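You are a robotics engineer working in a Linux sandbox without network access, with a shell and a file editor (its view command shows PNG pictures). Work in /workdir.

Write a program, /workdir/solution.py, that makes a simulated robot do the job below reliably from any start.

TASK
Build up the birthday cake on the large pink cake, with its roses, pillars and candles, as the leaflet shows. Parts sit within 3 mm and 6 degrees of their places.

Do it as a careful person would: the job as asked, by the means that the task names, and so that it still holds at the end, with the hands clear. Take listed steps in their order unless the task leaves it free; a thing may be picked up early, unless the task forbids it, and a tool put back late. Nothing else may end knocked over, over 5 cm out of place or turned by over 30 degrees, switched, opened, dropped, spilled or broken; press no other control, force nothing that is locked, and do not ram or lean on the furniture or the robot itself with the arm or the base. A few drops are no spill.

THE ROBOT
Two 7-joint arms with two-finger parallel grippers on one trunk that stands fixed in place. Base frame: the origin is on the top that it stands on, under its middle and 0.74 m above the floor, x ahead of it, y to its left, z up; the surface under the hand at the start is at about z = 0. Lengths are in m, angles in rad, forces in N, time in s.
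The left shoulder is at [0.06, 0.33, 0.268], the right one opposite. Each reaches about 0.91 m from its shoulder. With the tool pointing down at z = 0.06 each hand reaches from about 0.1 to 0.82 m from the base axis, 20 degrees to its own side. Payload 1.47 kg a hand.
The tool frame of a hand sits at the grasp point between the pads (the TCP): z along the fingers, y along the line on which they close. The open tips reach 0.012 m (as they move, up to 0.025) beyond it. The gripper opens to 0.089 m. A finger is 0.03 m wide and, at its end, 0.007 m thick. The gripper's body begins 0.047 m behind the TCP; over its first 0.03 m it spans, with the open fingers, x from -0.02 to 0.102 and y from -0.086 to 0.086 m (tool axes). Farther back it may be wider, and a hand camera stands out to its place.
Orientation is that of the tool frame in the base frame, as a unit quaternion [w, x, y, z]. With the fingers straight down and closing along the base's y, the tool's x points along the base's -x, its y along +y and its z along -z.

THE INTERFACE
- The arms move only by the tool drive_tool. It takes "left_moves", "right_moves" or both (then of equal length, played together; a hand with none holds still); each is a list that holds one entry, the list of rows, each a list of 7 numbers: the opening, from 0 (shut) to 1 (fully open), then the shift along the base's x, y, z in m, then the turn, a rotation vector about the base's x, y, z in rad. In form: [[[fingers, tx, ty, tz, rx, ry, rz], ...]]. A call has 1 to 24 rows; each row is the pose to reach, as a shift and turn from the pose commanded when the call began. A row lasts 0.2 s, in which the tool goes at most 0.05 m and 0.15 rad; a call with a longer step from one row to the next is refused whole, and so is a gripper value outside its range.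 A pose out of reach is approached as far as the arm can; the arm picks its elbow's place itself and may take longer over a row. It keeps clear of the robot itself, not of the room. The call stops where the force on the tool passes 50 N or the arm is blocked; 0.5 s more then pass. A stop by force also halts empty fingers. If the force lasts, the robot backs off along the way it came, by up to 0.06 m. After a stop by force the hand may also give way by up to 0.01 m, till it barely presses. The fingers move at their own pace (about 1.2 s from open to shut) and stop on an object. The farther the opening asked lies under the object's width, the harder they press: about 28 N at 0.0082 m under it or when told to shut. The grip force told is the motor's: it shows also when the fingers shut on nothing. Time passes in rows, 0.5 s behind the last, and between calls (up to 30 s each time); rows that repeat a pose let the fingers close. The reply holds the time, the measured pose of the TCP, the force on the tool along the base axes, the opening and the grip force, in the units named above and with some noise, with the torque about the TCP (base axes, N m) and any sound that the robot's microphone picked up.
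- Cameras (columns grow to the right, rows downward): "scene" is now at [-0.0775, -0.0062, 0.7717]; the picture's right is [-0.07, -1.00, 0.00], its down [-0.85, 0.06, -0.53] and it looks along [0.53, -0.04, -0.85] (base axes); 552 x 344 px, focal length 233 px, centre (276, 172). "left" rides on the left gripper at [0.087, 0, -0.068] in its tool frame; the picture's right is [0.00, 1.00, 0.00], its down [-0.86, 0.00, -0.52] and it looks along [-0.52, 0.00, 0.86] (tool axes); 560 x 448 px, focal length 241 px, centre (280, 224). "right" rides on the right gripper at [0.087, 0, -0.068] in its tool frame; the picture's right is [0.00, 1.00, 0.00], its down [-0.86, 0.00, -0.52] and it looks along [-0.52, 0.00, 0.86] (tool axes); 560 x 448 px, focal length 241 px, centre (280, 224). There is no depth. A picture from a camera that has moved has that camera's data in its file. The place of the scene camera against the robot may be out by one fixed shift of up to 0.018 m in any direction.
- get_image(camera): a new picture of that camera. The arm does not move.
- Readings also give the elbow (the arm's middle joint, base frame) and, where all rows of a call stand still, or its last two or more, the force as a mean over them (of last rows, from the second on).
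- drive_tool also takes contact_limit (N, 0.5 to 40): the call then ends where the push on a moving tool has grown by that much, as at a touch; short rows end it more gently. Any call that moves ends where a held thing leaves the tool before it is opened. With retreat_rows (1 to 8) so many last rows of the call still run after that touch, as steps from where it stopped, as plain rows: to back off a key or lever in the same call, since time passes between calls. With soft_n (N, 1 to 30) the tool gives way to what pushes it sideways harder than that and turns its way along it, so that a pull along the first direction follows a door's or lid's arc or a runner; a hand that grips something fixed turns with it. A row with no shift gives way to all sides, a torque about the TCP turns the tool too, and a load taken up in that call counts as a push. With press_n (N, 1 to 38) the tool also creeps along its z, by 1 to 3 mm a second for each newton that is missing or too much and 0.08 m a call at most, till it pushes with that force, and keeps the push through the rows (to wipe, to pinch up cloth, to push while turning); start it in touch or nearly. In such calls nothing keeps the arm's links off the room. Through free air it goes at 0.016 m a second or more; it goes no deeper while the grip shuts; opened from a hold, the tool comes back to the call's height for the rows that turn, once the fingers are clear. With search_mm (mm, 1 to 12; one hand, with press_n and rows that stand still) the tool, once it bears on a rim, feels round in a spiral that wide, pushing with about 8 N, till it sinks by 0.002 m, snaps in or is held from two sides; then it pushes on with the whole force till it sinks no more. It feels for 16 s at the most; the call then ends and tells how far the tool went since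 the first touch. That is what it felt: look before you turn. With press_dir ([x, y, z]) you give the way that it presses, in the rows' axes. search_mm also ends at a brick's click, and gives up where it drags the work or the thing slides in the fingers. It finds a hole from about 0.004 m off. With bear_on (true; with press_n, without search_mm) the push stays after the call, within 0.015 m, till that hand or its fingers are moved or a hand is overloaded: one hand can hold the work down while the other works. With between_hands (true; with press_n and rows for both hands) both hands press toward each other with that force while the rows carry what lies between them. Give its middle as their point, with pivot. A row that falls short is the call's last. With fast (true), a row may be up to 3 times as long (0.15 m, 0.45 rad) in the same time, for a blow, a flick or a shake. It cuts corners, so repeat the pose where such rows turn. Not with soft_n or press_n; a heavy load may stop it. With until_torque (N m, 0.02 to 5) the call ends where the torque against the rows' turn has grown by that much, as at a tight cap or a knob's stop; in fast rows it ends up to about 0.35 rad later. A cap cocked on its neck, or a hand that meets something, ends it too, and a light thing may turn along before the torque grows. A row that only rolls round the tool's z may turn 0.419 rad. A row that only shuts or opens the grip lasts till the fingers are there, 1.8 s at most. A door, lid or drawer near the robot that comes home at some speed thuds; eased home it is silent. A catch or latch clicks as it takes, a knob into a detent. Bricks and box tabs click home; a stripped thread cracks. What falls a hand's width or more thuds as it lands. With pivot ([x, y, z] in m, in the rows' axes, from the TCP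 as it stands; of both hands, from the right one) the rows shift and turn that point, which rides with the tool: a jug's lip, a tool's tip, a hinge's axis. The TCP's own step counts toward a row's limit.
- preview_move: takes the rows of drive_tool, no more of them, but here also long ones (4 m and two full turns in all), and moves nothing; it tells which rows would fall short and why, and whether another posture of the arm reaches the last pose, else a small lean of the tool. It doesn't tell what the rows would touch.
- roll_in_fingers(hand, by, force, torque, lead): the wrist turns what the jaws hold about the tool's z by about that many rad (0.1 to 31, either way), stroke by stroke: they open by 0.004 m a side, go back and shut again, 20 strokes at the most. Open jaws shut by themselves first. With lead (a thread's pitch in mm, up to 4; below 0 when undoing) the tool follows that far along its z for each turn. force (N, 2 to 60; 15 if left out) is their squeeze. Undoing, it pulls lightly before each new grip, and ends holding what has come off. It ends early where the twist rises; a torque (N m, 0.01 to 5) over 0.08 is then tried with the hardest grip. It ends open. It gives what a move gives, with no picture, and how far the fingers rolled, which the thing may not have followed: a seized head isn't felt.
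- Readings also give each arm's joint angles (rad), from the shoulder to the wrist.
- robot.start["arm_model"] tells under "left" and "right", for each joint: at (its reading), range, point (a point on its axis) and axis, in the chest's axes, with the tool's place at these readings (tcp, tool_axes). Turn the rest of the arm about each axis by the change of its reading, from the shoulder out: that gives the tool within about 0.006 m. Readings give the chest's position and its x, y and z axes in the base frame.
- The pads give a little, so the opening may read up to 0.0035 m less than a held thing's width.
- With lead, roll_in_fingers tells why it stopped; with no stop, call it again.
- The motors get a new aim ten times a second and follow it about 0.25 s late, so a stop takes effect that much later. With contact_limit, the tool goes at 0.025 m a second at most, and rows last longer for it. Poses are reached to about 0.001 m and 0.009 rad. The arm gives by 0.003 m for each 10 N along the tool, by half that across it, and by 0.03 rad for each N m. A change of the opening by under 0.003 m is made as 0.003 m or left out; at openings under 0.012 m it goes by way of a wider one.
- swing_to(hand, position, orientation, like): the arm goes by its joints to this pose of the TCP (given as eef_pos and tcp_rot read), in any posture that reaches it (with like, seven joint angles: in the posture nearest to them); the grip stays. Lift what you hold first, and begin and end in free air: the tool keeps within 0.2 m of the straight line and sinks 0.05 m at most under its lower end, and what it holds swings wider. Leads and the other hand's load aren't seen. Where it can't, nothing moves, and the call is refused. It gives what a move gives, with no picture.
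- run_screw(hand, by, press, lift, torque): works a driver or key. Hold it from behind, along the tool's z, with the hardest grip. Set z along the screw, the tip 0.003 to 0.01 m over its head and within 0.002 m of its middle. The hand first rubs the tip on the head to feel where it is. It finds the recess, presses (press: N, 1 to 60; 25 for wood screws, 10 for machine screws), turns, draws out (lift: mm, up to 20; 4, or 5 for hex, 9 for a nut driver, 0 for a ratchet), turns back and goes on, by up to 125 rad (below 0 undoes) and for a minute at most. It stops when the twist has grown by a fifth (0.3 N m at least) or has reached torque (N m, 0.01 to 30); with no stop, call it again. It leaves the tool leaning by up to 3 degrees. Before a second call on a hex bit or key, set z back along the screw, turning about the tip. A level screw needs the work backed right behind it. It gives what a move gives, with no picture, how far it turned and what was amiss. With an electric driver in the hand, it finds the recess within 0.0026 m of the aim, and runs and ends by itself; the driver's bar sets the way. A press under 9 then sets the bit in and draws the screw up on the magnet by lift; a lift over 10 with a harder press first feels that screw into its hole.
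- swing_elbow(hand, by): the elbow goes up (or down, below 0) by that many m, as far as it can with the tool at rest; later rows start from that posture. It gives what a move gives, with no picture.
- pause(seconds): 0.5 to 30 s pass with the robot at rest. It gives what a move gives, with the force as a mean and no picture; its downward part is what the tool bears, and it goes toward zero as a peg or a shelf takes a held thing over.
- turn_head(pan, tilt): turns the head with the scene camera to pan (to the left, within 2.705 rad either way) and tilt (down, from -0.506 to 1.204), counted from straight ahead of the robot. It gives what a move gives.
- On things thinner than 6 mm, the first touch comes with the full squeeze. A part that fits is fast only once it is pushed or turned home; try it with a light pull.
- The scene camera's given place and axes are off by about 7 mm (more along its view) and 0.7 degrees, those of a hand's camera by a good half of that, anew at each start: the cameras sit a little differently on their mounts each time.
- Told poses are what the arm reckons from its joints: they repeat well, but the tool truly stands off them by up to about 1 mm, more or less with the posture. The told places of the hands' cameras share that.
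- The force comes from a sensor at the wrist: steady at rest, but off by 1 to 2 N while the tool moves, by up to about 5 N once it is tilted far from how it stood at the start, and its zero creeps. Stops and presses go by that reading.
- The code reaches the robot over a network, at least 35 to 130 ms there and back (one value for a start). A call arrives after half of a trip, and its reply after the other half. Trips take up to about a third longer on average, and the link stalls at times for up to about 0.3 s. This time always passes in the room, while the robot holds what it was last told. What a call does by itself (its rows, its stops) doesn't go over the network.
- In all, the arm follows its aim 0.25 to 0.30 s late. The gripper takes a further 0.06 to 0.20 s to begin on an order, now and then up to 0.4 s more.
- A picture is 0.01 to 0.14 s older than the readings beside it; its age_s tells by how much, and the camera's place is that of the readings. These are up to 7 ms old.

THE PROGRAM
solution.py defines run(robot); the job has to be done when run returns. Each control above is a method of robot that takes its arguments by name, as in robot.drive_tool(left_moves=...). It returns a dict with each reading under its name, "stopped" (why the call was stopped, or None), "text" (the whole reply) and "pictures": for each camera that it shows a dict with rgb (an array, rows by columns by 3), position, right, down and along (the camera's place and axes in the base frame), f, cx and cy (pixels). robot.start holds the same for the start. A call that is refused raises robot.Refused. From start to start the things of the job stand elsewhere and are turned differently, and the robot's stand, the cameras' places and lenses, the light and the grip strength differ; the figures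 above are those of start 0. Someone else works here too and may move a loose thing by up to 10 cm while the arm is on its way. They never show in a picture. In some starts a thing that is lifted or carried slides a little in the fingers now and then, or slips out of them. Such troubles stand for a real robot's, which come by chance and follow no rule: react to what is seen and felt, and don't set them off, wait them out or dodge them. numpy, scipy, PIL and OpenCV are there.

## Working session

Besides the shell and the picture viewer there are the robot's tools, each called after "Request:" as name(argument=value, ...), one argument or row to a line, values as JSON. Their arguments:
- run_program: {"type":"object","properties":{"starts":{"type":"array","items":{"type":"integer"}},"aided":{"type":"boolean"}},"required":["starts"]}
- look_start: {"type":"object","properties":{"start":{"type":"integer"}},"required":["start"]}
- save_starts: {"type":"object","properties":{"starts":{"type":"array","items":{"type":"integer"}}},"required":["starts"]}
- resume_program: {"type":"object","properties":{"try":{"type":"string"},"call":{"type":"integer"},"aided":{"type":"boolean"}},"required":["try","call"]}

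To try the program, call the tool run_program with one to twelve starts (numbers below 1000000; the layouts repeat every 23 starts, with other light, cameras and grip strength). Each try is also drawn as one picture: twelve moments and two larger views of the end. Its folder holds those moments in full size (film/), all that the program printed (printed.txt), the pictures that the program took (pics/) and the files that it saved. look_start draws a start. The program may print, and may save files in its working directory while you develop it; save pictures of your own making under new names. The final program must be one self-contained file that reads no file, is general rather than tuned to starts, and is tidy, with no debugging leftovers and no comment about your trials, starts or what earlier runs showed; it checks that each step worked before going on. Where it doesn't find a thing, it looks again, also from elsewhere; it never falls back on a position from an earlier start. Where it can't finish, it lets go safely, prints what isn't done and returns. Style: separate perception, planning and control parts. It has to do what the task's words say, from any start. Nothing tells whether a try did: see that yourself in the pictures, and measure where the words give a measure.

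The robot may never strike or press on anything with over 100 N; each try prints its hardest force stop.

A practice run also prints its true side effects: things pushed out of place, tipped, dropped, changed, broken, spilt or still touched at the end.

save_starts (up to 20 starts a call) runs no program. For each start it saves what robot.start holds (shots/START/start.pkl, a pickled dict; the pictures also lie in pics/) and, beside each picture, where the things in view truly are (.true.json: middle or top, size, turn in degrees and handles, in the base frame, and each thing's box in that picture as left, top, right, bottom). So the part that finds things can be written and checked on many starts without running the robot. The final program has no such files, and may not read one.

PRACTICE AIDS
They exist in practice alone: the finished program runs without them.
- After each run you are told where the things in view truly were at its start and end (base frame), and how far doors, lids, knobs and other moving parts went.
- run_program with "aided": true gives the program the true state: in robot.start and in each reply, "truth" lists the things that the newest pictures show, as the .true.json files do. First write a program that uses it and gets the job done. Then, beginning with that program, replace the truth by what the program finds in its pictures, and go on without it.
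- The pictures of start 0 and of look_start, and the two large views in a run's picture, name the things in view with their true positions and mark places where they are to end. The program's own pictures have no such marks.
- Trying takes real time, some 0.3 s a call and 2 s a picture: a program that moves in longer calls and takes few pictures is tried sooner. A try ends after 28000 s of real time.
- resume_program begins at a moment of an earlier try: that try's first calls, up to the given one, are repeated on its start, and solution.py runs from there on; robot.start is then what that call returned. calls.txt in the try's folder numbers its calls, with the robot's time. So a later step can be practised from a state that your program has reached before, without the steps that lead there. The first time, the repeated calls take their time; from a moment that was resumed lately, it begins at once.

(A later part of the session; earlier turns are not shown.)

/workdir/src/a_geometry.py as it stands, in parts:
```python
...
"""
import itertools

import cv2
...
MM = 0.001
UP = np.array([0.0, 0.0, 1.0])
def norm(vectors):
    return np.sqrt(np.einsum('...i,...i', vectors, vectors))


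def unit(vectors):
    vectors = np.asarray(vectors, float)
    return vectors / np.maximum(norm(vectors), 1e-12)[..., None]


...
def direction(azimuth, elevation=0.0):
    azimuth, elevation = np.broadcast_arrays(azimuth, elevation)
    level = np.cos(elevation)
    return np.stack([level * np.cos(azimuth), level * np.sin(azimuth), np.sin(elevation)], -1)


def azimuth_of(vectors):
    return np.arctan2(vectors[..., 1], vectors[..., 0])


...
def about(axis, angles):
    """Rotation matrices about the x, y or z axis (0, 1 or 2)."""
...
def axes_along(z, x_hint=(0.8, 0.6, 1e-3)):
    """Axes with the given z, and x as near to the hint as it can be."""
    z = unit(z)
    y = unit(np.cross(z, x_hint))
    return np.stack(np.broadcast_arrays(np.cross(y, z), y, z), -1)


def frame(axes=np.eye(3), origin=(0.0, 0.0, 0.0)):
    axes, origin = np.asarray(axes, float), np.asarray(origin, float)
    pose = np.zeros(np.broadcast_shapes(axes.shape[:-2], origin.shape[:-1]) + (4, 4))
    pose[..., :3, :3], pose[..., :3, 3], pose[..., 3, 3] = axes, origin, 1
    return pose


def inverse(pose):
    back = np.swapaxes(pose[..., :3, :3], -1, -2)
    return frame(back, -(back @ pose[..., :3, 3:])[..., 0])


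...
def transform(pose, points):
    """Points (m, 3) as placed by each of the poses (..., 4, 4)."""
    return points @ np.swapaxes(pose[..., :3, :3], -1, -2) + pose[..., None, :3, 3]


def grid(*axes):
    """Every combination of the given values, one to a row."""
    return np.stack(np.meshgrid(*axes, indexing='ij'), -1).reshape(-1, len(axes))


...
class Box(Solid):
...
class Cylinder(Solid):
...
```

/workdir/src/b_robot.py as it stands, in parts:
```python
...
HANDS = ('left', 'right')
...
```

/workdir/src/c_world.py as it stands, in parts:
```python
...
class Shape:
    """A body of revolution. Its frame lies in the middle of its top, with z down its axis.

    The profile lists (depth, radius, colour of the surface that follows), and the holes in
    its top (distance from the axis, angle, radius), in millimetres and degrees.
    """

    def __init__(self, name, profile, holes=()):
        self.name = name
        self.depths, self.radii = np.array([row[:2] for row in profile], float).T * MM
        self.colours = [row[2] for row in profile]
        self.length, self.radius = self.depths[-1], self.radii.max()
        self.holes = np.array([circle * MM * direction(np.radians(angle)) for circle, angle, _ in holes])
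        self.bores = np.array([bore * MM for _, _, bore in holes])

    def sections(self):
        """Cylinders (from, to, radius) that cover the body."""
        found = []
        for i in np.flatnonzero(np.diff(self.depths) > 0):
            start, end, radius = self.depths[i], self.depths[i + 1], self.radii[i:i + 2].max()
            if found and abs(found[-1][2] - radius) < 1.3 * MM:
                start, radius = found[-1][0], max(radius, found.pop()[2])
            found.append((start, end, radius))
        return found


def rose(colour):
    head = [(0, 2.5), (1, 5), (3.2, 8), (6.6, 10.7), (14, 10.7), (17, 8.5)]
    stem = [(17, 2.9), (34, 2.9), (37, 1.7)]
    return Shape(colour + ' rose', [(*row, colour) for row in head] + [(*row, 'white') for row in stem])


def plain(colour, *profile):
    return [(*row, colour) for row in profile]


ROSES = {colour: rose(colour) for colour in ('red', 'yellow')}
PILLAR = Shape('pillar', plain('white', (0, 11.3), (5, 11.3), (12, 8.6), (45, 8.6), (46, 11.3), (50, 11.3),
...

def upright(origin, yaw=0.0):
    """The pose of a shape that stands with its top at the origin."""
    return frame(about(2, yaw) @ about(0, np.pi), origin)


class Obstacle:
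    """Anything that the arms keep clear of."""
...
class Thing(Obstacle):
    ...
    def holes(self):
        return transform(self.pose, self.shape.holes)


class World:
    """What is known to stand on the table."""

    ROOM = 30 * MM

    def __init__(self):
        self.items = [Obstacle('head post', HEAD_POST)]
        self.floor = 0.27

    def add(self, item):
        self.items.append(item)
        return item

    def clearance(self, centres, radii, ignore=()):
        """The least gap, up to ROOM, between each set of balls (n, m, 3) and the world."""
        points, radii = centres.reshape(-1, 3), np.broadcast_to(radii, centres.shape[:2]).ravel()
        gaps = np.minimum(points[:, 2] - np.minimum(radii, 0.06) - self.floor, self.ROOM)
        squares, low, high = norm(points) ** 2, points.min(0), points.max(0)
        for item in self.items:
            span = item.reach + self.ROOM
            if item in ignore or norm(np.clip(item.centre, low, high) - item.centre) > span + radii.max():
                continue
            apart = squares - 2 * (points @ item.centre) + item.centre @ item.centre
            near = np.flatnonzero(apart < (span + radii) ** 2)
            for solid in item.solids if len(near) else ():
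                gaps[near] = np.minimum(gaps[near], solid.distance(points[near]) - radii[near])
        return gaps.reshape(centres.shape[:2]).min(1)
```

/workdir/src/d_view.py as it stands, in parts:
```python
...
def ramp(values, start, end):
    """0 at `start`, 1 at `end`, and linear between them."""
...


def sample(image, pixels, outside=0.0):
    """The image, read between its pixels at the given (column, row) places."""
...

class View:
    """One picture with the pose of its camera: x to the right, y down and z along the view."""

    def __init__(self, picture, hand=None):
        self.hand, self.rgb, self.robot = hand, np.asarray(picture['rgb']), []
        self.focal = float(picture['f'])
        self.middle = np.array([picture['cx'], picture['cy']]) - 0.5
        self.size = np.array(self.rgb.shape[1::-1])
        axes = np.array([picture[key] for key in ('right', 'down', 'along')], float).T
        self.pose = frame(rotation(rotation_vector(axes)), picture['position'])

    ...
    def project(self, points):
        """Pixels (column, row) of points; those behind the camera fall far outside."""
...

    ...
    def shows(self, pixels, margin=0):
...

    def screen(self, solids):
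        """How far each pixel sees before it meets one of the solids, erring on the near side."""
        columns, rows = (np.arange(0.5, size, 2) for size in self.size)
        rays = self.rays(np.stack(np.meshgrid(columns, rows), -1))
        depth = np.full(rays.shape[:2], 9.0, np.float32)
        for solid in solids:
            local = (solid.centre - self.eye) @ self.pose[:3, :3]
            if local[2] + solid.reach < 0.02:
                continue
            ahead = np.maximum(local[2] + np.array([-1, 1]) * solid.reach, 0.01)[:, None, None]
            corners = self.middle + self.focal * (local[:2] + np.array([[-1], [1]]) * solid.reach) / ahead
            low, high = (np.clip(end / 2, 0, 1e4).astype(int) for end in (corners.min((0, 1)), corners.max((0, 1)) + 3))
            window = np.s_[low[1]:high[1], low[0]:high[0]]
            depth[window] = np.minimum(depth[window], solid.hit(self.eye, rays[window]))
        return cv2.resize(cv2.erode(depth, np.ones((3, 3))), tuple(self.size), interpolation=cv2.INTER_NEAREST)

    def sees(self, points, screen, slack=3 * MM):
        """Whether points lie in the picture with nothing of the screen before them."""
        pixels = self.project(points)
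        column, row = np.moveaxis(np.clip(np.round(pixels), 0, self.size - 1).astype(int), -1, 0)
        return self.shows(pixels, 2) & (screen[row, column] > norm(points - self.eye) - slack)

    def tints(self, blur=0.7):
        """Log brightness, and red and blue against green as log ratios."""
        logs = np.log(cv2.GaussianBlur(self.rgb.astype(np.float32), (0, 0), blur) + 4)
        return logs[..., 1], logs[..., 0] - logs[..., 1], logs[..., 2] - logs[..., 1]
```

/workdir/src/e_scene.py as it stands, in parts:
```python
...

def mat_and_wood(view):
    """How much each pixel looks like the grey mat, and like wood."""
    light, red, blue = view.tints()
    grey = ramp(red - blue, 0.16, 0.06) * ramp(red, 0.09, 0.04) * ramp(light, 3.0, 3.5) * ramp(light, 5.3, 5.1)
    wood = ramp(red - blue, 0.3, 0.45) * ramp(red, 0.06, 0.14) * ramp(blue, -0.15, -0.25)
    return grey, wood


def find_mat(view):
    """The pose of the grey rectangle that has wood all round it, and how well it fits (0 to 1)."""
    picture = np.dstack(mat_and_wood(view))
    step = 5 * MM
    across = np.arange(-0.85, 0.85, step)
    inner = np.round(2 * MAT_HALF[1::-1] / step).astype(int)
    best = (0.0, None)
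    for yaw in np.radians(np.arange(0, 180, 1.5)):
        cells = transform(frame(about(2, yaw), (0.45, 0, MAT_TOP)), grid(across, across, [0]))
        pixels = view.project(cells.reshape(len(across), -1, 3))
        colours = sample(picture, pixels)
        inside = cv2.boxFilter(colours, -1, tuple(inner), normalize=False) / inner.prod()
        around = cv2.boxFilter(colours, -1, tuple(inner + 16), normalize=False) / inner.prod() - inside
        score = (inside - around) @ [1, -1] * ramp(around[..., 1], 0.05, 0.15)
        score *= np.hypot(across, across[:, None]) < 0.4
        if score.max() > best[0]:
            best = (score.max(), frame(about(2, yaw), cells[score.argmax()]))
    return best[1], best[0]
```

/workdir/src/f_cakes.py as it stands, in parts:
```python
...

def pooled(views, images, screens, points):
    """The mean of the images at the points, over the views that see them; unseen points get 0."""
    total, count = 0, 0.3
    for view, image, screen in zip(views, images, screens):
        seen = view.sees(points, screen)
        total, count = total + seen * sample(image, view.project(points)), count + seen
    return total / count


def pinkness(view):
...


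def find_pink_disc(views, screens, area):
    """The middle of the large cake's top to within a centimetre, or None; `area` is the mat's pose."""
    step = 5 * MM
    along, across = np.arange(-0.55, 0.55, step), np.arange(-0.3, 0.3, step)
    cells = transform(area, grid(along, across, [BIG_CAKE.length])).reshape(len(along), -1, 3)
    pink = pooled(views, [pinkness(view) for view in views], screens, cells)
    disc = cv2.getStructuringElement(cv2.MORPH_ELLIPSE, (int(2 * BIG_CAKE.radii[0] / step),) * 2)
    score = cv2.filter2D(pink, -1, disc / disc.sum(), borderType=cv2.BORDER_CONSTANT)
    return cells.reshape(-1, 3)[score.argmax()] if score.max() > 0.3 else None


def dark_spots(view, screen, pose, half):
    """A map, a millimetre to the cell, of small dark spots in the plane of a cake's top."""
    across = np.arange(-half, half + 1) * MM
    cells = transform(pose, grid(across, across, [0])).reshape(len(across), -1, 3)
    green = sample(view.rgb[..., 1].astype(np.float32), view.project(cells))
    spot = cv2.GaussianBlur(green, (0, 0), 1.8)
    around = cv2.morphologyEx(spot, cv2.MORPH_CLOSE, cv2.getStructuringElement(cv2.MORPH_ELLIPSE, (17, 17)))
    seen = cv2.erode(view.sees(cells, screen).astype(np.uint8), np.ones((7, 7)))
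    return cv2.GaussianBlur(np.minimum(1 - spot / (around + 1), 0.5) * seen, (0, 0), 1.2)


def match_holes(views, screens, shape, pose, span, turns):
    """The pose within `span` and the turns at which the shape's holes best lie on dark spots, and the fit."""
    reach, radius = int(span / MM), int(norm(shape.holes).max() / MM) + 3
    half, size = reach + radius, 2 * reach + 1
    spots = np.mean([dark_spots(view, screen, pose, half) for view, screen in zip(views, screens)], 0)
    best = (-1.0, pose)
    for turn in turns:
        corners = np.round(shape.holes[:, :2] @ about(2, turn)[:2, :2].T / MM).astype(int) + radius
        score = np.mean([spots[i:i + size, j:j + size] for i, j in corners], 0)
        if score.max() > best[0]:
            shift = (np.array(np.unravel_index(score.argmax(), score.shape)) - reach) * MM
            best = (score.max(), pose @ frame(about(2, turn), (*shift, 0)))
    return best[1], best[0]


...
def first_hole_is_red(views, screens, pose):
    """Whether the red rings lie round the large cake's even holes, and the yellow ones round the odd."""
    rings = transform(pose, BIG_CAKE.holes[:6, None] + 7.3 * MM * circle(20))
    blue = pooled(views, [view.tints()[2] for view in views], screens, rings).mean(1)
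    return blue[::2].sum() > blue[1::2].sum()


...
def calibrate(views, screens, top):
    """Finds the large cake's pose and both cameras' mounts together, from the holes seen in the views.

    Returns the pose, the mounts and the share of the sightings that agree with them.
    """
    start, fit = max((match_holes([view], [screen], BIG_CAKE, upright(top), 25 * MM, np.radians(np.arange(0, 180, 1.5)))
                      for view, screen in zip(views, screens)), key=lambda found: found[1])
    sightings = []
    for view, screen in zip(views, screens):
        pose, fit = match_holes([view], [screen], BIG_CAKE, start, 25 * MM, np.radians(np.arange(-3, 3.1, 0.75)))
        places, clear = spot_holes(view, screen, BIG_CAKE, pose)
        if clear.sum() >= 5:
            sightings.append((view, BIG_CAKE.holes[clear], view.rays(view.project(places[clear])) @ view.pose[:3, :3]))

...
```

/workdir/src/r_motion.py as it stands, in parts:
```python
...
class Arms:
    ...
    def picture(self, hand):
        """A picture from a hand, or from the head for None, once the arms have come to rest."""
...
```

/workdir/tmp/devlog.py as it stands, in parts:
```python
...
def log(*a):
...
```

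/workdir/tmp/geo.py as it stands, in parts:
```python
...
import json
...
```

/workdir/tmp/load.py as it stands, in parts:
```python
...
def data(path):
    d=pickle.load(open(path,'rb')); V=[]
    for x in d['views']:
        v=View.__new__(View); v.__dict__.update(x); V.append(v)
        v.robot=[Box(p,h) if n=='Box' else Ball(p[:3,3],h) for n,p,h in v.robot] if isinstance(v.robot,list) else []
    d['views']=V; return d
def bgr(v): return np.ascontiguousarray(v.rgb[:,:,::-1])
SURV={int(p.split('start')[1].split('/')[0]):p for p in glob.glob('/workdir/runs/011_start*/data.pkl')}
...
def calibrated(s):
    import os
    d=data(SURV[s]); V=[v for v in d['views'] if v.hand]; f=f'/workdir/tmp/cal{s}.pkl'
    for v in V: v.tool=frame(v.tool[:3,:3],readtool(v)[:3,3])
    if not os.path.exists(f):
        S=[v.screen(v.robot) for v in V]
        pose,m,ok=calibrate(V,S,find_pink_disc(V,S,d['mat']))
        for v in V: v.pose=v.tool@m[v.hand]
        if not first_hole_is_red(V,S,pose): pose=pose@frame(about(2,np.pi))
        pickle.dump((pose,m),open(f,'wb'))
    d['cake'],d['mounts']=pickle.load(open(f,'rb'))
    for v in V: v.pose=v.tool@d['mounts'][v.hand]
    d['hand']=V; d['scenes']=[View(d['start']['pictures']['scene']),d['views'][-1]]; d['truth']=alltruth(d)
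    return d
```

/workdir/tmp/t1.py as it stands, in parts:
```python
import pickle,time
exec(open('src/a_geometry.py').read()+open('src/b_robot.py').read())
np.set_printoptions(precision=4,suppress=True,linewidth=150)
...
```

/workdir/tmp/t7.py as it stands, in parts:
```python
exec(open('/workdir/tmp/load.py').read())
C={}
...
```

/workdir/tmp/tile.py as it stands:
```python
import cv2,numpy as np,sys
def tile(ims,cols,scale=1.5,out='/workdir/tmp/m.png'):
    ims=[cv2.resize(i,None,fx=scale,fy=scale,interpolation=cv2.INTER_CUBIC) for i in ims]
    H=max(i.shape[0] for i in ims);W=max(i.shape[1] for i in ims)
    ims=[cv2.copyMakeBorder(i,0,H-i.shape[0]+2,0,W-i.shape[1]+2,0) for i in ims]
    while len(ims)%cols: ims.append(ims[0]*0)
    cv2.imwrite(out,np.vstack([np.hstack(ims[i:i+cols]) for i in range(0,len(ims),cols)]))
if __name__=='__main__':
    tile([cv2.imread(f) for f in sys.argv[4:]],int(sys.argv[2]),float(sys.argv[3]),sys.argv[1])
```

View /workdir/tmp/m.png

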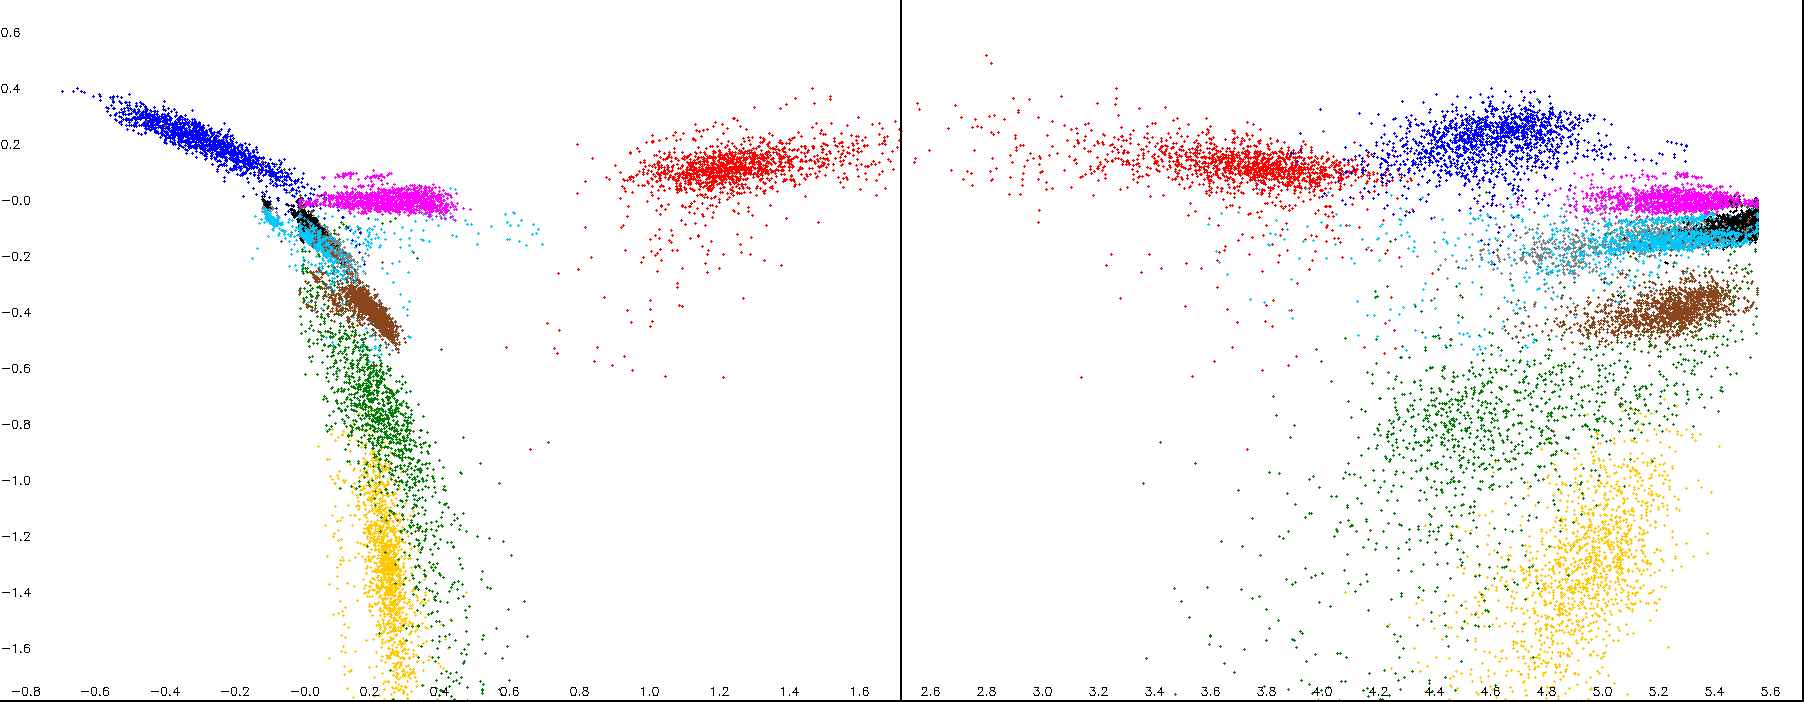

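```bash
cd /workdir; python3 - <<'E'
import re
p='src/c_world.py'; s=open(p).read()
s=s.replace('''    The profile lists (depth, radius, colour of the surface that follows), and the holes in
    its top (distance from the axis, angle, radius), in millimetres and degrees.''','''    The profile lists (depth, radius, colour of the surface that follows), and the holes in
    its top are (x, y, radius), all in millimetres.''')
s=s.replace('''        self.holes = np.array([circle * MM * direction(np.radians(angle)) for circle, angle, _ in holes])
        self.bores = np.array([bore * MM for _, _, bore in holes])
''','''        holes = np.array(holes, float).reshape(-1, 3) * MM
        self.holes, self.bores = holes * [1, 1, 0], holes[:, 2]
''')
a=s.index("ROSES = {"); b=s.index("def upright(")
s=s[:a]+'''def ring_of_holes(count, radius, first, bore):
    return [(*(radius * direction(np.radians(first + 360 * i / count)))[:2], bore) for i in range(count)]


ROSES = {colour: rose(colour) for colour in ('red', 'yellow')}
PILLAR = Shape('pillar', plain('white', (0, 11.3), (5, 11.3), (12, 8.6), (45, 8.6), (46, 11.3), (50, 11.3),
                               (50, 4.8), (66, 4.8), (72, 1.8)))
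HOLDER = Shape('holder', plain('gold', (0, 8.5), (15, 8.5), (15, 3), (31, 3), (33, 2)))
CANDLE = Shape('candle', plain('blue', (0, 2.5), (4, 4.5), (55, 4.5), (57, 3.5)))
PLATE = Shape('plate', plain('white', (0, 3), (3, 6), (25, 6), (25, 55.5), (30, 55.5)))
BIG_CAKE = Shape('large cake', plain('pink', (0, 97), (73, 97)) + plain('gold', (73, 115), (77, 115)),
                 ring_of_holes(6, 75, 0, 3.7) + ring_of_holes(4, 40, 45, 5.6))
SMALL_CAKE = Shape('small cake', plain('white', (0, 53), (51, 53)) + plain('gold', (51, 72), (55, 72)),
                   ring_of_holes(4, 30, 45, 3.7))

# The grey board, seen from below. Its racks are (x of each hole, y, height above the table, bore).
MAT_HALF = np.array([0.42, 0.15, 0.005])
MAT_TOP = 2 * MAT_HALF[2]
RACKS = [(range(-375, -264, 55), 110, 32, 3.7), (range(-375, -264, 55), 50, 32, 3.7),
         (range(-365, -199, 55), -110, 34, 5.6), (range(170, 306, 45), 55, 30, 3.7),
         (range(215, 366, 50), 115, 22, 5.0)]
BOARD = Shape('board', plain('grey', (0, 1), (32, 1)), [(x, y, bore) for xs, y, _, bore in RACKS[:4] for x in xs])
STAND_PLACE, STAND_RADIUS, STAND_TOP = np.array([0.29, -0.06, 0]), 36 * MM, 38 * MM

# The leaflet: a sheet that leans back from its lower edge, with a stand behind it.
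SHEET_WIDTH, SHEET_HEIGHT, SHEET_LEAN, LEAFLET_DEPTH = 0.42, 0.297, np.radians(26.8), 0.193


'''+s[b:]
s=s.replace('''class World:''','''def board_at(pose):
    """The board with its racks and the small cake's stand."""
    table = BOARD.length
    blocks = [((0, 0, table - MAT_HALF[2]), MAT_HALF)]
    for xs, y, height, _ in RACKS:
        blocks.append((np.array([np.mean(xs), y, table / MM - height / 2]) * MM,
                       np.array([np.ptp(xs) / 2 + 18, 14.5, height / 2]) * MM))
    foot = transform(pose, STAND_PLACE[None])[0] * [1, 1, 0]
    solids = [Box(pose @ frame(origin=centre), half) for centre, half in blocks]
    return Obstacle('board', solids + [Cylinder(foot, UP, STAND_TOP, STAND_RADIUS)])


def leaflet_at(pose):
    """The leaflet, whose pose lies in the middle of its lower edge with x the way it faces."""
    slack = 6 * MM
    sheet = pose @ frame(about(1, -SHEET_LEAN)) @ frame(origin=(0, 0, SHEET_HEIGHT / 2))
    prop = sheet @ frame(origin=(-0.06, 0, -0.03))
    foot = pose @ frame(origin=(-LEAFLET_DEPTH / 2, 0, 0))
    return Obstacle('leaflet', [Box(sheet, (slack, SHEET_WIDTH / 2 + slack, SHEET_HEIGHT / 2 + slack)),
                                Box(prop, (0.06, 0.16, 0.12)), Box(foot, (LEAFLET_DEPTH / 2, SHEET_WIDTH / 2, slack))])


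class World:''')
open(p,'w').write(s)

p='src/d_view.py'; s=open(p).read()
a=s.index("    def tints(")
s=s[:a]+'''    @functools.cached_property
    def tints(self):
        """An image of log brightness, and of red and blue against green as log ratios."""
        logs = np.log(cv2.GaussianBlur(self.rgb.astype(np.float32), (0, 0), 0.6) + 4)
        return np.dstack([logs[..., 1], logs[..., 0] - logs[..., 1], logs[..., 2] - logs[..., 1]])


def likeness(colour, tints):
    """How much tints (..., 3) look like a named colour, from 0 to 1."""
    light, red, blue = np.moveaxis(tints, -1, 0)
    return {
        'red': lambda: ramp(red, 0.55, 0.9) * ramp(blue, -0.7, -0.3),
        'yellow': lambda: ramp(blue, -0.65, -1.05) * ramp(red, 0.6, 0.42),
        'gold': lambda: ramp(red + blue, -0.25, -0.42) * ramp(blue, -0.3, -0.5),
        'blue': lambda: ramp(blue - red, 0.17, 0.4),
        'white': lambda: ramp(blue, -0.33, -0.22) * ramp(red + blue, 0.1, 0) * ramp(light + 2 * (red - blue), 4.8, 5.3),
        'pink': lambda: ramp(red, 0.04, 0.1) * ramp(blue, -0.13, -0.05) * ramp(light, 4.4, 4.8),
        'grey': lambda: ramp(red - blue, 0.16, 0.06) * ramp(red, 0.09, 0.04) * ramp(np.abs(light - 4.3), 1.2, 0.8),
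        'wood': lambda: ramp(red - blue, 0.3, 0.45) * ramp(red, 0.06, 0.14) * ramp(blue, -0.15, -0.25),
    }[colour]()


def pooled(views, images, points, doubt=0.3):
    """The mean of the images at the points, over the views that see them; unseen points get 0."""
    total, count = 0, doubt
    for view, image in zip(views, images):
        seen = view.sees(points)
        total, count = total + seen * sample(image, view.project(points)), count + seen
    return total / count


def search(score, start, spread, random, rounds=12, count=80):
    """Climbs to a peak of a score that takes many rows of values at once; returns the values and their score."""
    middle, scatter, weights = np.array(start, float), np.diag(spread), np.log(count // 5 + 0.5) - np.log1p(range(count // 5))
    weights /= weights.sum()
    for _ in range(rounds):
        steps = random.normal(size=(count // 2, len(middle))) @ scatter.T
        steps = np.vstack([steps, -steps])
        best = steps[np.argsort(-score(middle + steps))[:len(weights)]]
        middle = middle + weights @ best
        scatter = np.linalg.cholesky(0.25 * scatter @ scatter.T + 0.75 * (best.T * weights) @ best)
    return middle, score(middle[None])[0]


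'''
s=s.replace('''    def screen(self, solids):
        """How far each pixel sees before it meets one of the solids, erring on the near side."""''','''    def depth_of(self, solids):
        """How far each pixel sees before it meets one of the solids, erring on the near side."""''')
a=s.index("    def sees("); b=s.index("    @functools")
s=s[:a]+'''    def past(self, solids=()):
        """The same view, knowing that the robot and these solids hide what lies behind them."""
        other = copy.copy(self)
        other.screen = self.depth_of([*self.robot, *solids])
        return other

    def sees(self, points, slack=3 * MM):
        """Whether points lie in the picture with nothing known before them."""
        pixels = self.project(points)
        column, row = np.moveaxis(np.clip(np.round(pixels), 0, self.size - 1).astype(int), -1, 0)
        return self.shows(pixels, 2) & (self.screen[row, column] > norm(points - self.eye) - slack)

'''+s[b:]
s=s.replace('''    @functools.cached_property
    def tints(self):
        """An image of log brightness, and of red and blue against green as log ratios."""
        logs = np.log(cv2.GaussianBlur(self.rgb.astype(np.float32), (0, 0), 0.6) + 4)
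        return np.dstack([logs[..., 1], logs[..., 0] - logs[..., 1], logs[..., 2] - logs[..., 1]])

''','')
s=s.replace('''class View:''','''def tints_of(rgb):
    """An image of log brightness, and of red and blue against green as log ratios."""
    logs = np.log(cv2.GaussianBlur(rgb.astype(np.float32), (0, 0), 0.6) + 4)
    return np.dstack([logs[..., 1], logs[..., 0] - logs[..., 1], logs[..., 2] - logs[..., 1]])


class View:''')
s=s.replace("        self.focal = float(picture['f'])","        self.tints, self.focal = tints_of(self.rgb), float(picture['f'])")
open(p,'w').write(s)

p='src/a_geometry.py'; s=open(p).read()
s=s.replace("import itertools\n","import copy\nimport functools\nimport itertools\n"); open(p,'w').write(s)

p='src/f_cakes.py'; s=open(p).read()
a=s.index("def pooled("); b=s.index("def find_pink_disc")
s=s[:a]+s[b:]
s=s.replace("views, screens, ","views, ").replace("view, screen, ","view, ").replace(", screen)",")").replace("for view, screen in zip(views, screens)","for view in views").replace("[view], [screen], ","[view], ")
s=s.replace("[pinkness(view) for view in views], screens, cells","[likeness('pink', view.tints) for view in views], cells").replace("[view.tints()[2] for view in views], screens, rings","[view.tints[..., 2] for view in views], rings")
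open(p,'w').write(s)

p='src/e_scene.py'; s=open(p).read()
a=s.index("def mat_and_wood"); b=s.index("def find_mat")
s=s[:a]+s[b:]
s=s.replace("np.dstack(mat_and_wood(view))","np.dstack([likeness(colour, view.tints) for colour in ('grey', 'wood')])")
s+='''def find_board(views, mat):
    """The board's pose from the holes in its racks, given roughly where the mat lies; and the fit."""
    turns = np.radians(np.arange(-5, 5.1, 0.2))
    rough = upright(mat[:3, 3] + UP * (BOARD.length - MAT_TOP), azimuth_of(mat[:3, 0]))
    return match_holes(views, BOARD, rough, 0.06, np.r_[turns, turns + np.pi])


def find_leaflet(views, board, random):
    """The pose of the pale sheet that stands beside the board, and how well it fits (0 to 1)."""
    pale = [cv2.GaussianBlur(likeness('white', view.tints), (0, 0), 1.0) for view in views]
    lean = frame(about(1, -SHEET_LEAN))
    half, middle = np.array([0, SHEET_WIDTH, SHEET_HEIGHT]) / 2, np.array([0, 0, SHEET_HEIGHT / 2])
    border = np.array([(0, a, b) for a, b in grid(*[np.linspace(-1, 1, 7)] * 2) if max(abs(a), abs(b)) == 1])
    face = middle + half * grid([0], *[np.linspace(-0.75, 0.75, 4)] * 2)

    def pose_of(values):
        return frame(about(2, values[..., 2]), values * [1, 1, 0])

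    def score(values, band):
        sheets = pose_of(values) @ lean
        rims = [middle + border * (half + side * band) for side in (-1, 1)]
        points = transform(sheets, np.vstack([face, *rims]))
        total, count = 0, 1.5
        for view, image in zip(views, pale):
            in_front = np.sum(unit(view.eye - sheets[:, :3, 3]) * sheets[:, :3, 0], -1) > 0.25
            seen = view.sees(points) * in_front[:, None]
            total, count = total + seen * sample(image, view.project(points)), count + seen
        inside, inner, outer = np.split(total / count, [len(face), len(face) + len(border)], 1)
        return (inside.mean(1) + (inner - outer).mean(1)) / 2

    tries = grid(np.arange(0, 1, 0.05), np.arange(-0.9, 0.9, 0.05), np.radians(np.arange(0, 360, 15)))
    local = transform(inverse(board), tries * [1, 1, 0])
    toward = np.sum(direction(tries[:, 2]) * unit(board[:3, 3] - tries * [1, 1, 0]), -1)
    tries = tries[(np.abs(local[:, :2]) > MAT_HALF[:2] - 0.03).any(1) & (toward > -0.3) & (norm(local) < 0.8)]
    starts = tries[np.argsort(-score(tries, 0.04))[:6]]
    rough = [search(lambda values: score(values, 0.025), start, [0.03, 0.03, 0.15], random, 5) for start in starts]
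    best = max(rough, key=lambda found: found[1])[0]
    best, fit = search(lambda values: score(values, 0.008), best, [0.01, 0.01, 0.05], random, 8)
    return pose_of(best), fit


'''
open(p,'w').write(s)

p='tmp/load.py'; s=open(p).read()
s=s.replace("V.append(v)\n","V.append(v); v.tints=tints_of(v.rgb)\n")
s=s.replace("S=[v.screen(v.robot) for v in V]","S=[v.past() for v in V]").replace("calibrate(V,S,find_pink_disc(V,S,d['mat']))","calibrate(S,find_pink_disc(S,d['mat']))").replace("first_hole_is_red(V,S,pose)","first_hole_is_red([v.past() for v in V],pose)")
open(p,'w').write(s)
E
rm tmp/cal*.pkl
cat > tmp/t8.py <<'E'
exec(open('/workdir/tmp/load.py').read())
ims=[]
for s in sorted(SURV):
    d=calibrated(s); V=[v.past() for v in d['hand']]; t=time.time()
    board,f=find_board(V[:10],d['mat']); t1=time.time()
    lf,f2=find_leaflet(V[:10],board,np.random.default_rng(0))
    T=[x for x in d['truth'] if 'leaflet' in x['name']]
    c=lf[:3,3]-lf[:3,0]*0.0965
    print(s,round(f,2),round(f2,2),c[:2],round(np.degrees(azimuth_of(lf[:3,0]))+90,1),[(x['centre'],x['yaw']) for x in T],round(t1-t,1),round(time.time()-t1,1))
    pickle.dump((board,lf),open(f'tmp/lay{s}.pkl','wb'))
    v=d['scenes'][1]; dm=v.depth_of(leaflet_at(lf).solids+board_at(board).solids[1:])<5
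    im=bgr(v).copy(); im[cv2.morphologyEx(dm.astype(np.uint8),cv2.MORPH_GRADIENT,np.ones((2,2)))>0]=(255,0,255); ims.append(im[30:330,130:552])
tile(ims,4,1.05)
E
python3 tmp/t8.py
```

```text
0 0.27 0.36 [ 0.4267 -0.4826] 140.8 [] 1.3 0.9
1 0.32 0.52 [ 0.3598 -0.4396] 153.2 [([0.36, -0.443, 0.133], 154.0)] 1.3 0.9
2 0.32 0.5 [ 0.2158 -0.0704] 90.9 [] 1.2 0.8
3 0.29 0.47 [ 0.4603 -0.5171] 133.2 [] 1.2 0.8
4 0.33 0.49 [ 0.1854 -0.0554] 90.6 [] 1.2 0.8
6 0.32 0.48 [ 0.1926 -0.0152] 85.6 [] 1.2 0.8
7 0.29 0.37 [ 0.4337 -0.5603] 212.1 [] 1.3 0.9
9 0.29 0.42 [ 0.4015 -0.4993] 118.3 [] 1.3 0.9
11 0.28 0.48 [ 0.1996 -0.0442] 90.6 [([0.201, -0.045, 0.133], 90.0)] 1.3 0.9
13 0.31 0.48 [ 0.4151 -0.5442] 127.2 [] 1.3 0.9
18 0.27 0.4 [ 0.4932 -0.4645] 137.5 [] 1.4 0.9
19 0.34 0.48 [ 0.1721 -0.0321] 88.0 [([0.178, -0.012, 0.133], 87.0)] 1.3 0.9
```

View /workdir/tmp/m.png

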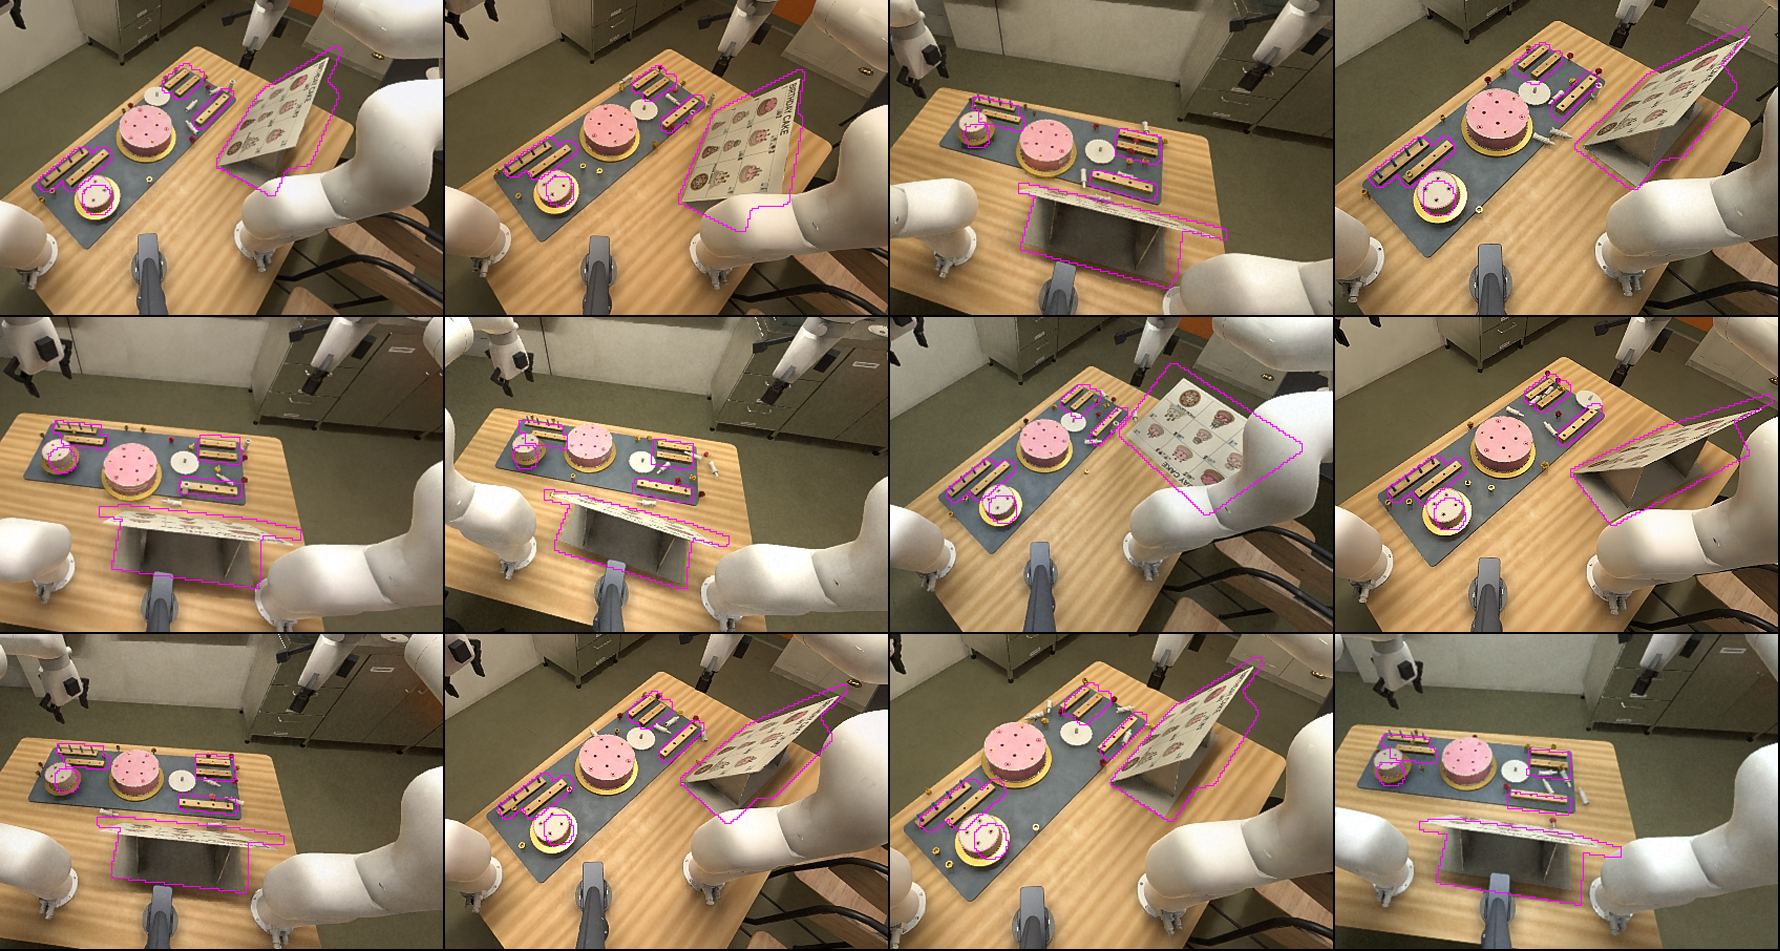

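```bash
cd /workdir; cat > tmp/t9.py <<'E'
exec(open('/workdir/tmp/load.py').read())
ims=[]
for s,n in ((7,4),(19,2)):
    d=calibrated(s); board,lf=pickle.load(open(f'tmp/lay{s}.pkl','rb')); L=leaflet_at(lf)
    V=sorted(d['hand'],key=lambda v:-(v.depth_of(L.solids[:1])<v.depth_of(v.robot)).sum())[:n]
    for v in V:
        dm=v.depth_of(L.solids[:1])<5
        im=bgr(v).copy(); im[cv2.morphologyEx(dm.astype(np.uint8),cv2.MORPH_GRADIENT,np.ones((2,2)))>0]=(255,0,255); ims.append(im)
tile(ims,3,0.9)
E
python3 tmp/t9.py
```

```text
(no output)
```

View /workdir/tmp/m.png

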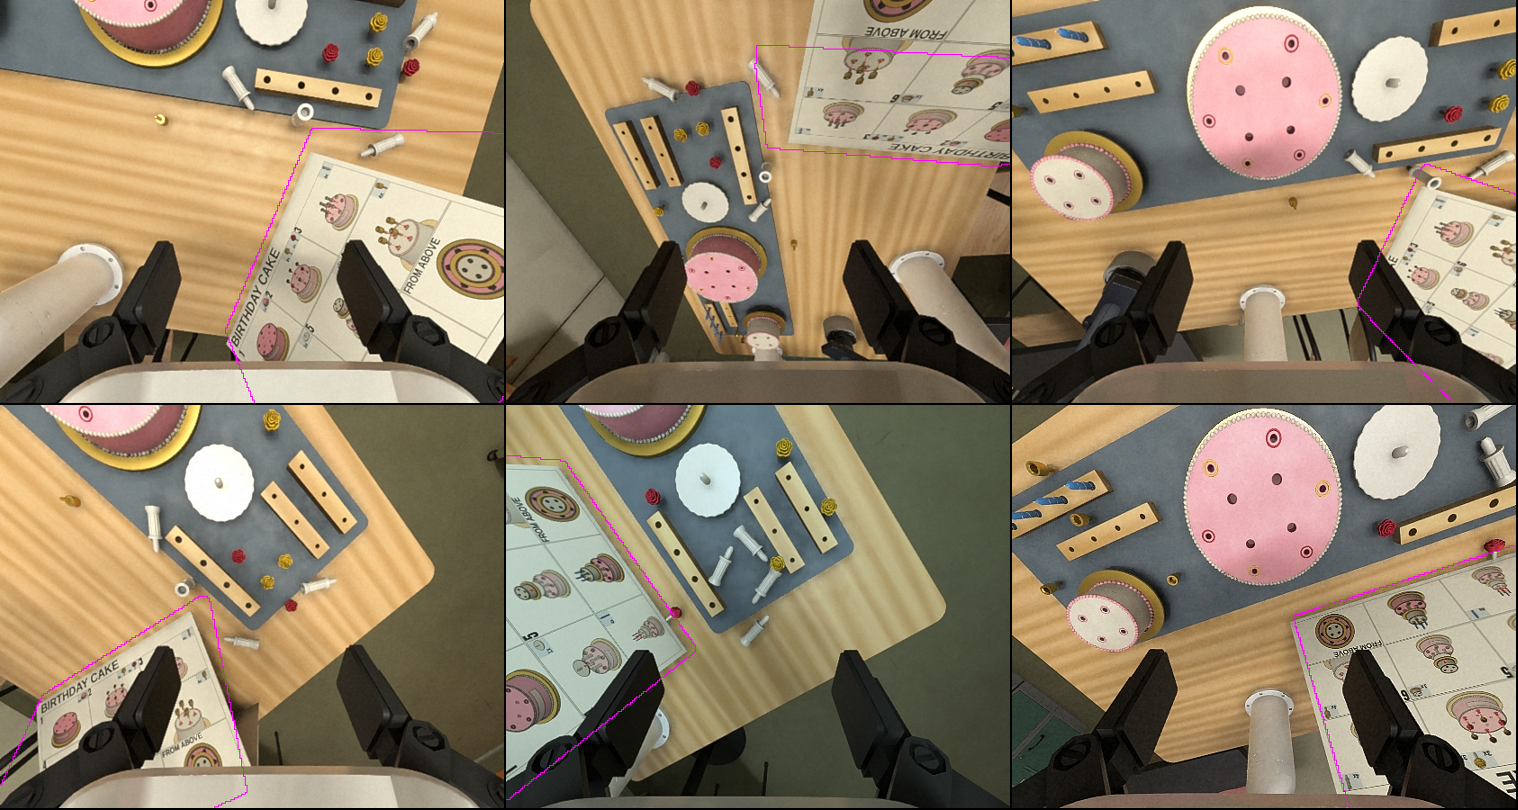

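```bash
cd /workdir; python3 - <<'E'
p='src/c_world.py'; s=open(p).read()
a=s.index("# The leaflet: a sheet"); b=s.index("def upright(")
s=s[:a]+'''# The leaflet: a sheet on a stand. It leans back by the first angle, or by the second if it lies on its back.
SHEET_HALF = np.array([0, 0.21, 0.1485])
SHEET_LEANS = np.radians([26.8, 50.7])


'''+s[b:]
a=s.index("def leaflet_at"); b=s.index("class World")
s=s[:a]+'''def leaflet_at(sheet):
    """The leaflet with the stand behind it; the sheet's pose lies in its middle, with x the way it faces."""
    ridge = transform(sheet, SHEET_HALF[None] * [0, 0, 1])[0]
    back = -unit(sheet[:3, 0] * [1, 1, 0])
    heel = ridge * [1, 1, 0] + back * 0.06
    rear = frame(axes_along(ridge - heel, back), (ridge + heel) / 2)
    return Obstacle('leaflet', [Box(sheet @ frame(origin=(-3 * MM, 0, 0)), SHEET_HALF + 4 * MM),
                                Box(rear @ frame(origin=(-0.03, 0, -0.02)), (0.03, 0.17, ridge[2] / 2 - 0.02)),
                                Box(frame(axes_along(UP, back), heel - back * 0.09), (0.095, 0.21, 6 * MM))])


'''+s[b:]
open(p,'w').write(s)

p='src/d_view.py'; s=open(p).read()
s=s.replace('''def pooled(''','''def contrast(tints, others):
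    """How clearly two colours differ, from 0 to 1."""
    difference = norm((tints - others) * np.array([1, 2, 2], np.float32))
    return difference / (difference + 0.35)


def pooled(''')
open(p,'w').write(s)

p='src/e_scene.py'; s=open(p).read()
a=s.index("def find_leaflet")
s=s[:a]+'''def colour_cast(views, board):
    """How far a camera's tints are off, judged by the grey mat in its views."""
    points = transform(board, grid(np.linspace(-0.4, 0.4, 40), np.linspace(-0.13, 0.13, 13), [BOARD.length - MAT_TOP]))
    tints = np.vstack([sample(view.tints, view.project(points[view.sees(points)])) for view in views])
    return (np.median(tints[np.abs(tints[:, 1] - tints[:, 2]) < 0.25], 0) - [0, -0.05, 0]) * [0, 1, 1]


def find_leaflet(views, board, random):
    """The pose of the pale sheet that stands beside the board, and how well it fits (0 to 1)."""
    border = np.array([(0, a, b) for a, b in grid(*[np.linspace(-1, 1, 7)] * 2) if max(abs(a), abs(b)) == 1])
    face = SHEET_HALF * grid([0], *[np.linspace(-0.75, 0.75, 4)] * 2)

    def sheet(values, lean):
        return frame(about(2, values[..., 2]) @ about(1, -lean), values * [1, 1, 0]) @ frame(origin=SHEET_HALF * UP)

    def score(values, lean, band):
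        sheets = sheet(values, lean)
        points = transform(sheets, np.vstack([face, border * (SHEET_HALF - band), border * (SHEET_HALF + band)]))
        total, count = 0, 1.5
        for view in views:
            in_front = np.sum(unit(view.eye - sheets[:, :3, 3]) * sheets[:, :3, 0], -1) > 0.25
            seen = (view.sees(points) * in_front[:, None])[:, :-len(border)]
            inside, inner, outer = np.split(sample(view.tints, view.project(points)), [len(face), -len(border)], 1)
            edge = likeness('white', inner) * contrast(inner, outer) * (1 - likeness('white', outer))
            total, count = total + seen * np.hstack([likeness('white', inside) - 0.2, 2 * edge - 0.2]), count + seen
        return (total / count).mean(1)

    tries = grid(np.arange(0, 1, 0.05), np.arange(-0.9, 0.9, 0.05), np.radians(np.arange(0, 360, 15)))
    local = transform(inverse(board), tries * [1, 1, 0])
    tries = tries[(np.abs(local[:, :2]) > MAT_HALF[:2] - 0.03).any(1) & (norm(local) < 0.8)]
    found = []
    for lean in SHEET_LEANS:
        for values in tries[np.argsort(-score(tries, lean, 0.04))[:5]]:
            for band in (0.025, 0.01, 0.004):
                values, fit = search(functools.partial(score, lean=lean, band=band), values,
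                                     band * np.array([1, 1, 5]), random, 5, 40)
            found.append((sheet(values, lean), fit))
    return max(found, key=lambda entry: entry[1])


'''
open(p,'w').write(s)
E
cat > tmp/t8.py <<'E'
exec(open('/workdir/tmp/load.py').read())
ims=[]
for s in sorted(SURV):
    d=calibrated(s); V=[v.past() for v in d['hand']]; t=time.time()
    board,f=find_board(V[:10],d['mat']); t1=time.time()
    casts={h:colour_cast([v for v in V if v.hand==h],board) for h in HANDS}
    for v in V: v.tints=v.tints-casts[v.hand].astype(np.float32)
    lf,f2=find_leaflet(V[:10],board,np.random.default_rng(0))
    T=[x for x in d['truth'] if 'leaflet' in x['name']]
    c=transform(lf,-SHEET_HALF[None]*UP)[0]-unit(lf[:3,0]*[1,1,0])*0.0965
    print(s,casts['left'][1:].round(2),casts['right'][1:].round(2),round(f2,2),c[:2],round(np.degrees(azimuth_of(lf[:3,0]))+90,1),lf[2,3].round(2),[(x['centre'],x['yaw']) for x in T],round(time.time()-t1,1))
    pickle.dump((board,lf,casts),open(f'tmp/lay{s}.pkl','wb'))
    if s not in (0,7,18,19,9,2): continue
    v=d['scenes'][1]; dm=v.depth_of(leaflet_at(lf).solids)<5
    im=bgr(v).copy(); im[cv2.morphologyEx(dm.astype(np.uint8),cv2.MORPH_GRADIENT,np.ones((2,2)))>0]=(255,0,255); ims.append(im[30:330,200:552])
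tile(ims,6,0.85)
E
python3 tmp/t8.py
```

```text
0 [ 0.06 -0.05] [ 0.01 -0.03] 0.33 [ 0.4301 -0.4719] 144.5 0.13 [] 3.7
1 [-0.    0.02] [0.01 0.  ] 0.39 [ 0.361 -0.444] 153.7 0.13 [([0.36, -0.443, 0.133], 154.0)] 3.4
2 [ 0.02 -0.02] [ 0.03 -0.  ] 0.3 [ 0.2153 -0.0685] 90.6 0.13 [] 3.4
3 [ 0.03 -0.04] [ 0.03 -0.04] 0.37 [ 0.4597 -0.5168] 132.8 0.13 [] 3.4
4 [-0.    0.01] [0. 0.] 0.32 [ 0.1803 -0.0558] 90.9 0.13 [] 3.3
6 [-0.02  0.01] [0.01 0.01] 0.35 [ 0.1897 -0.0182] 84.4 0.13 [] 3.1
7 [-0.02  0.04] [-0.01  0.  ] 0.39 [ 0.4076 -0.5777] 211.7 0.09 [] 3.2
9 [ 0.02 -0.03] [ 0.01 -0.03] 0.31 [ 0.401  -0.4986] 118.5 0.13 [] 3.2
11 [ 0.02 -0.02] [-0.02  0.01] 0.31 [ 0.1986 -0.046 ] 90.4 0.13 [([0.201, -0.045, 0.133], 90.0)] 3.1
13 [ 0.04 -0.  ] [ 0.01 -0.01] 0.39 [ 0.4163 -0.5473] 127.5 0.13 [] 3.1
18 [ 0.03 -0.03] [ 0.03 -0.03] 0.35 [ 0.4924 -0.4658] 137.8 0.13 [] 3.2
19 [-0.01  0.03] [0.09 0.05] 0.3 [ 0.1699 -0.0315] 88.1 0.13 [([0.178, -0.012, 0.133], 87.0)] 3.1
```

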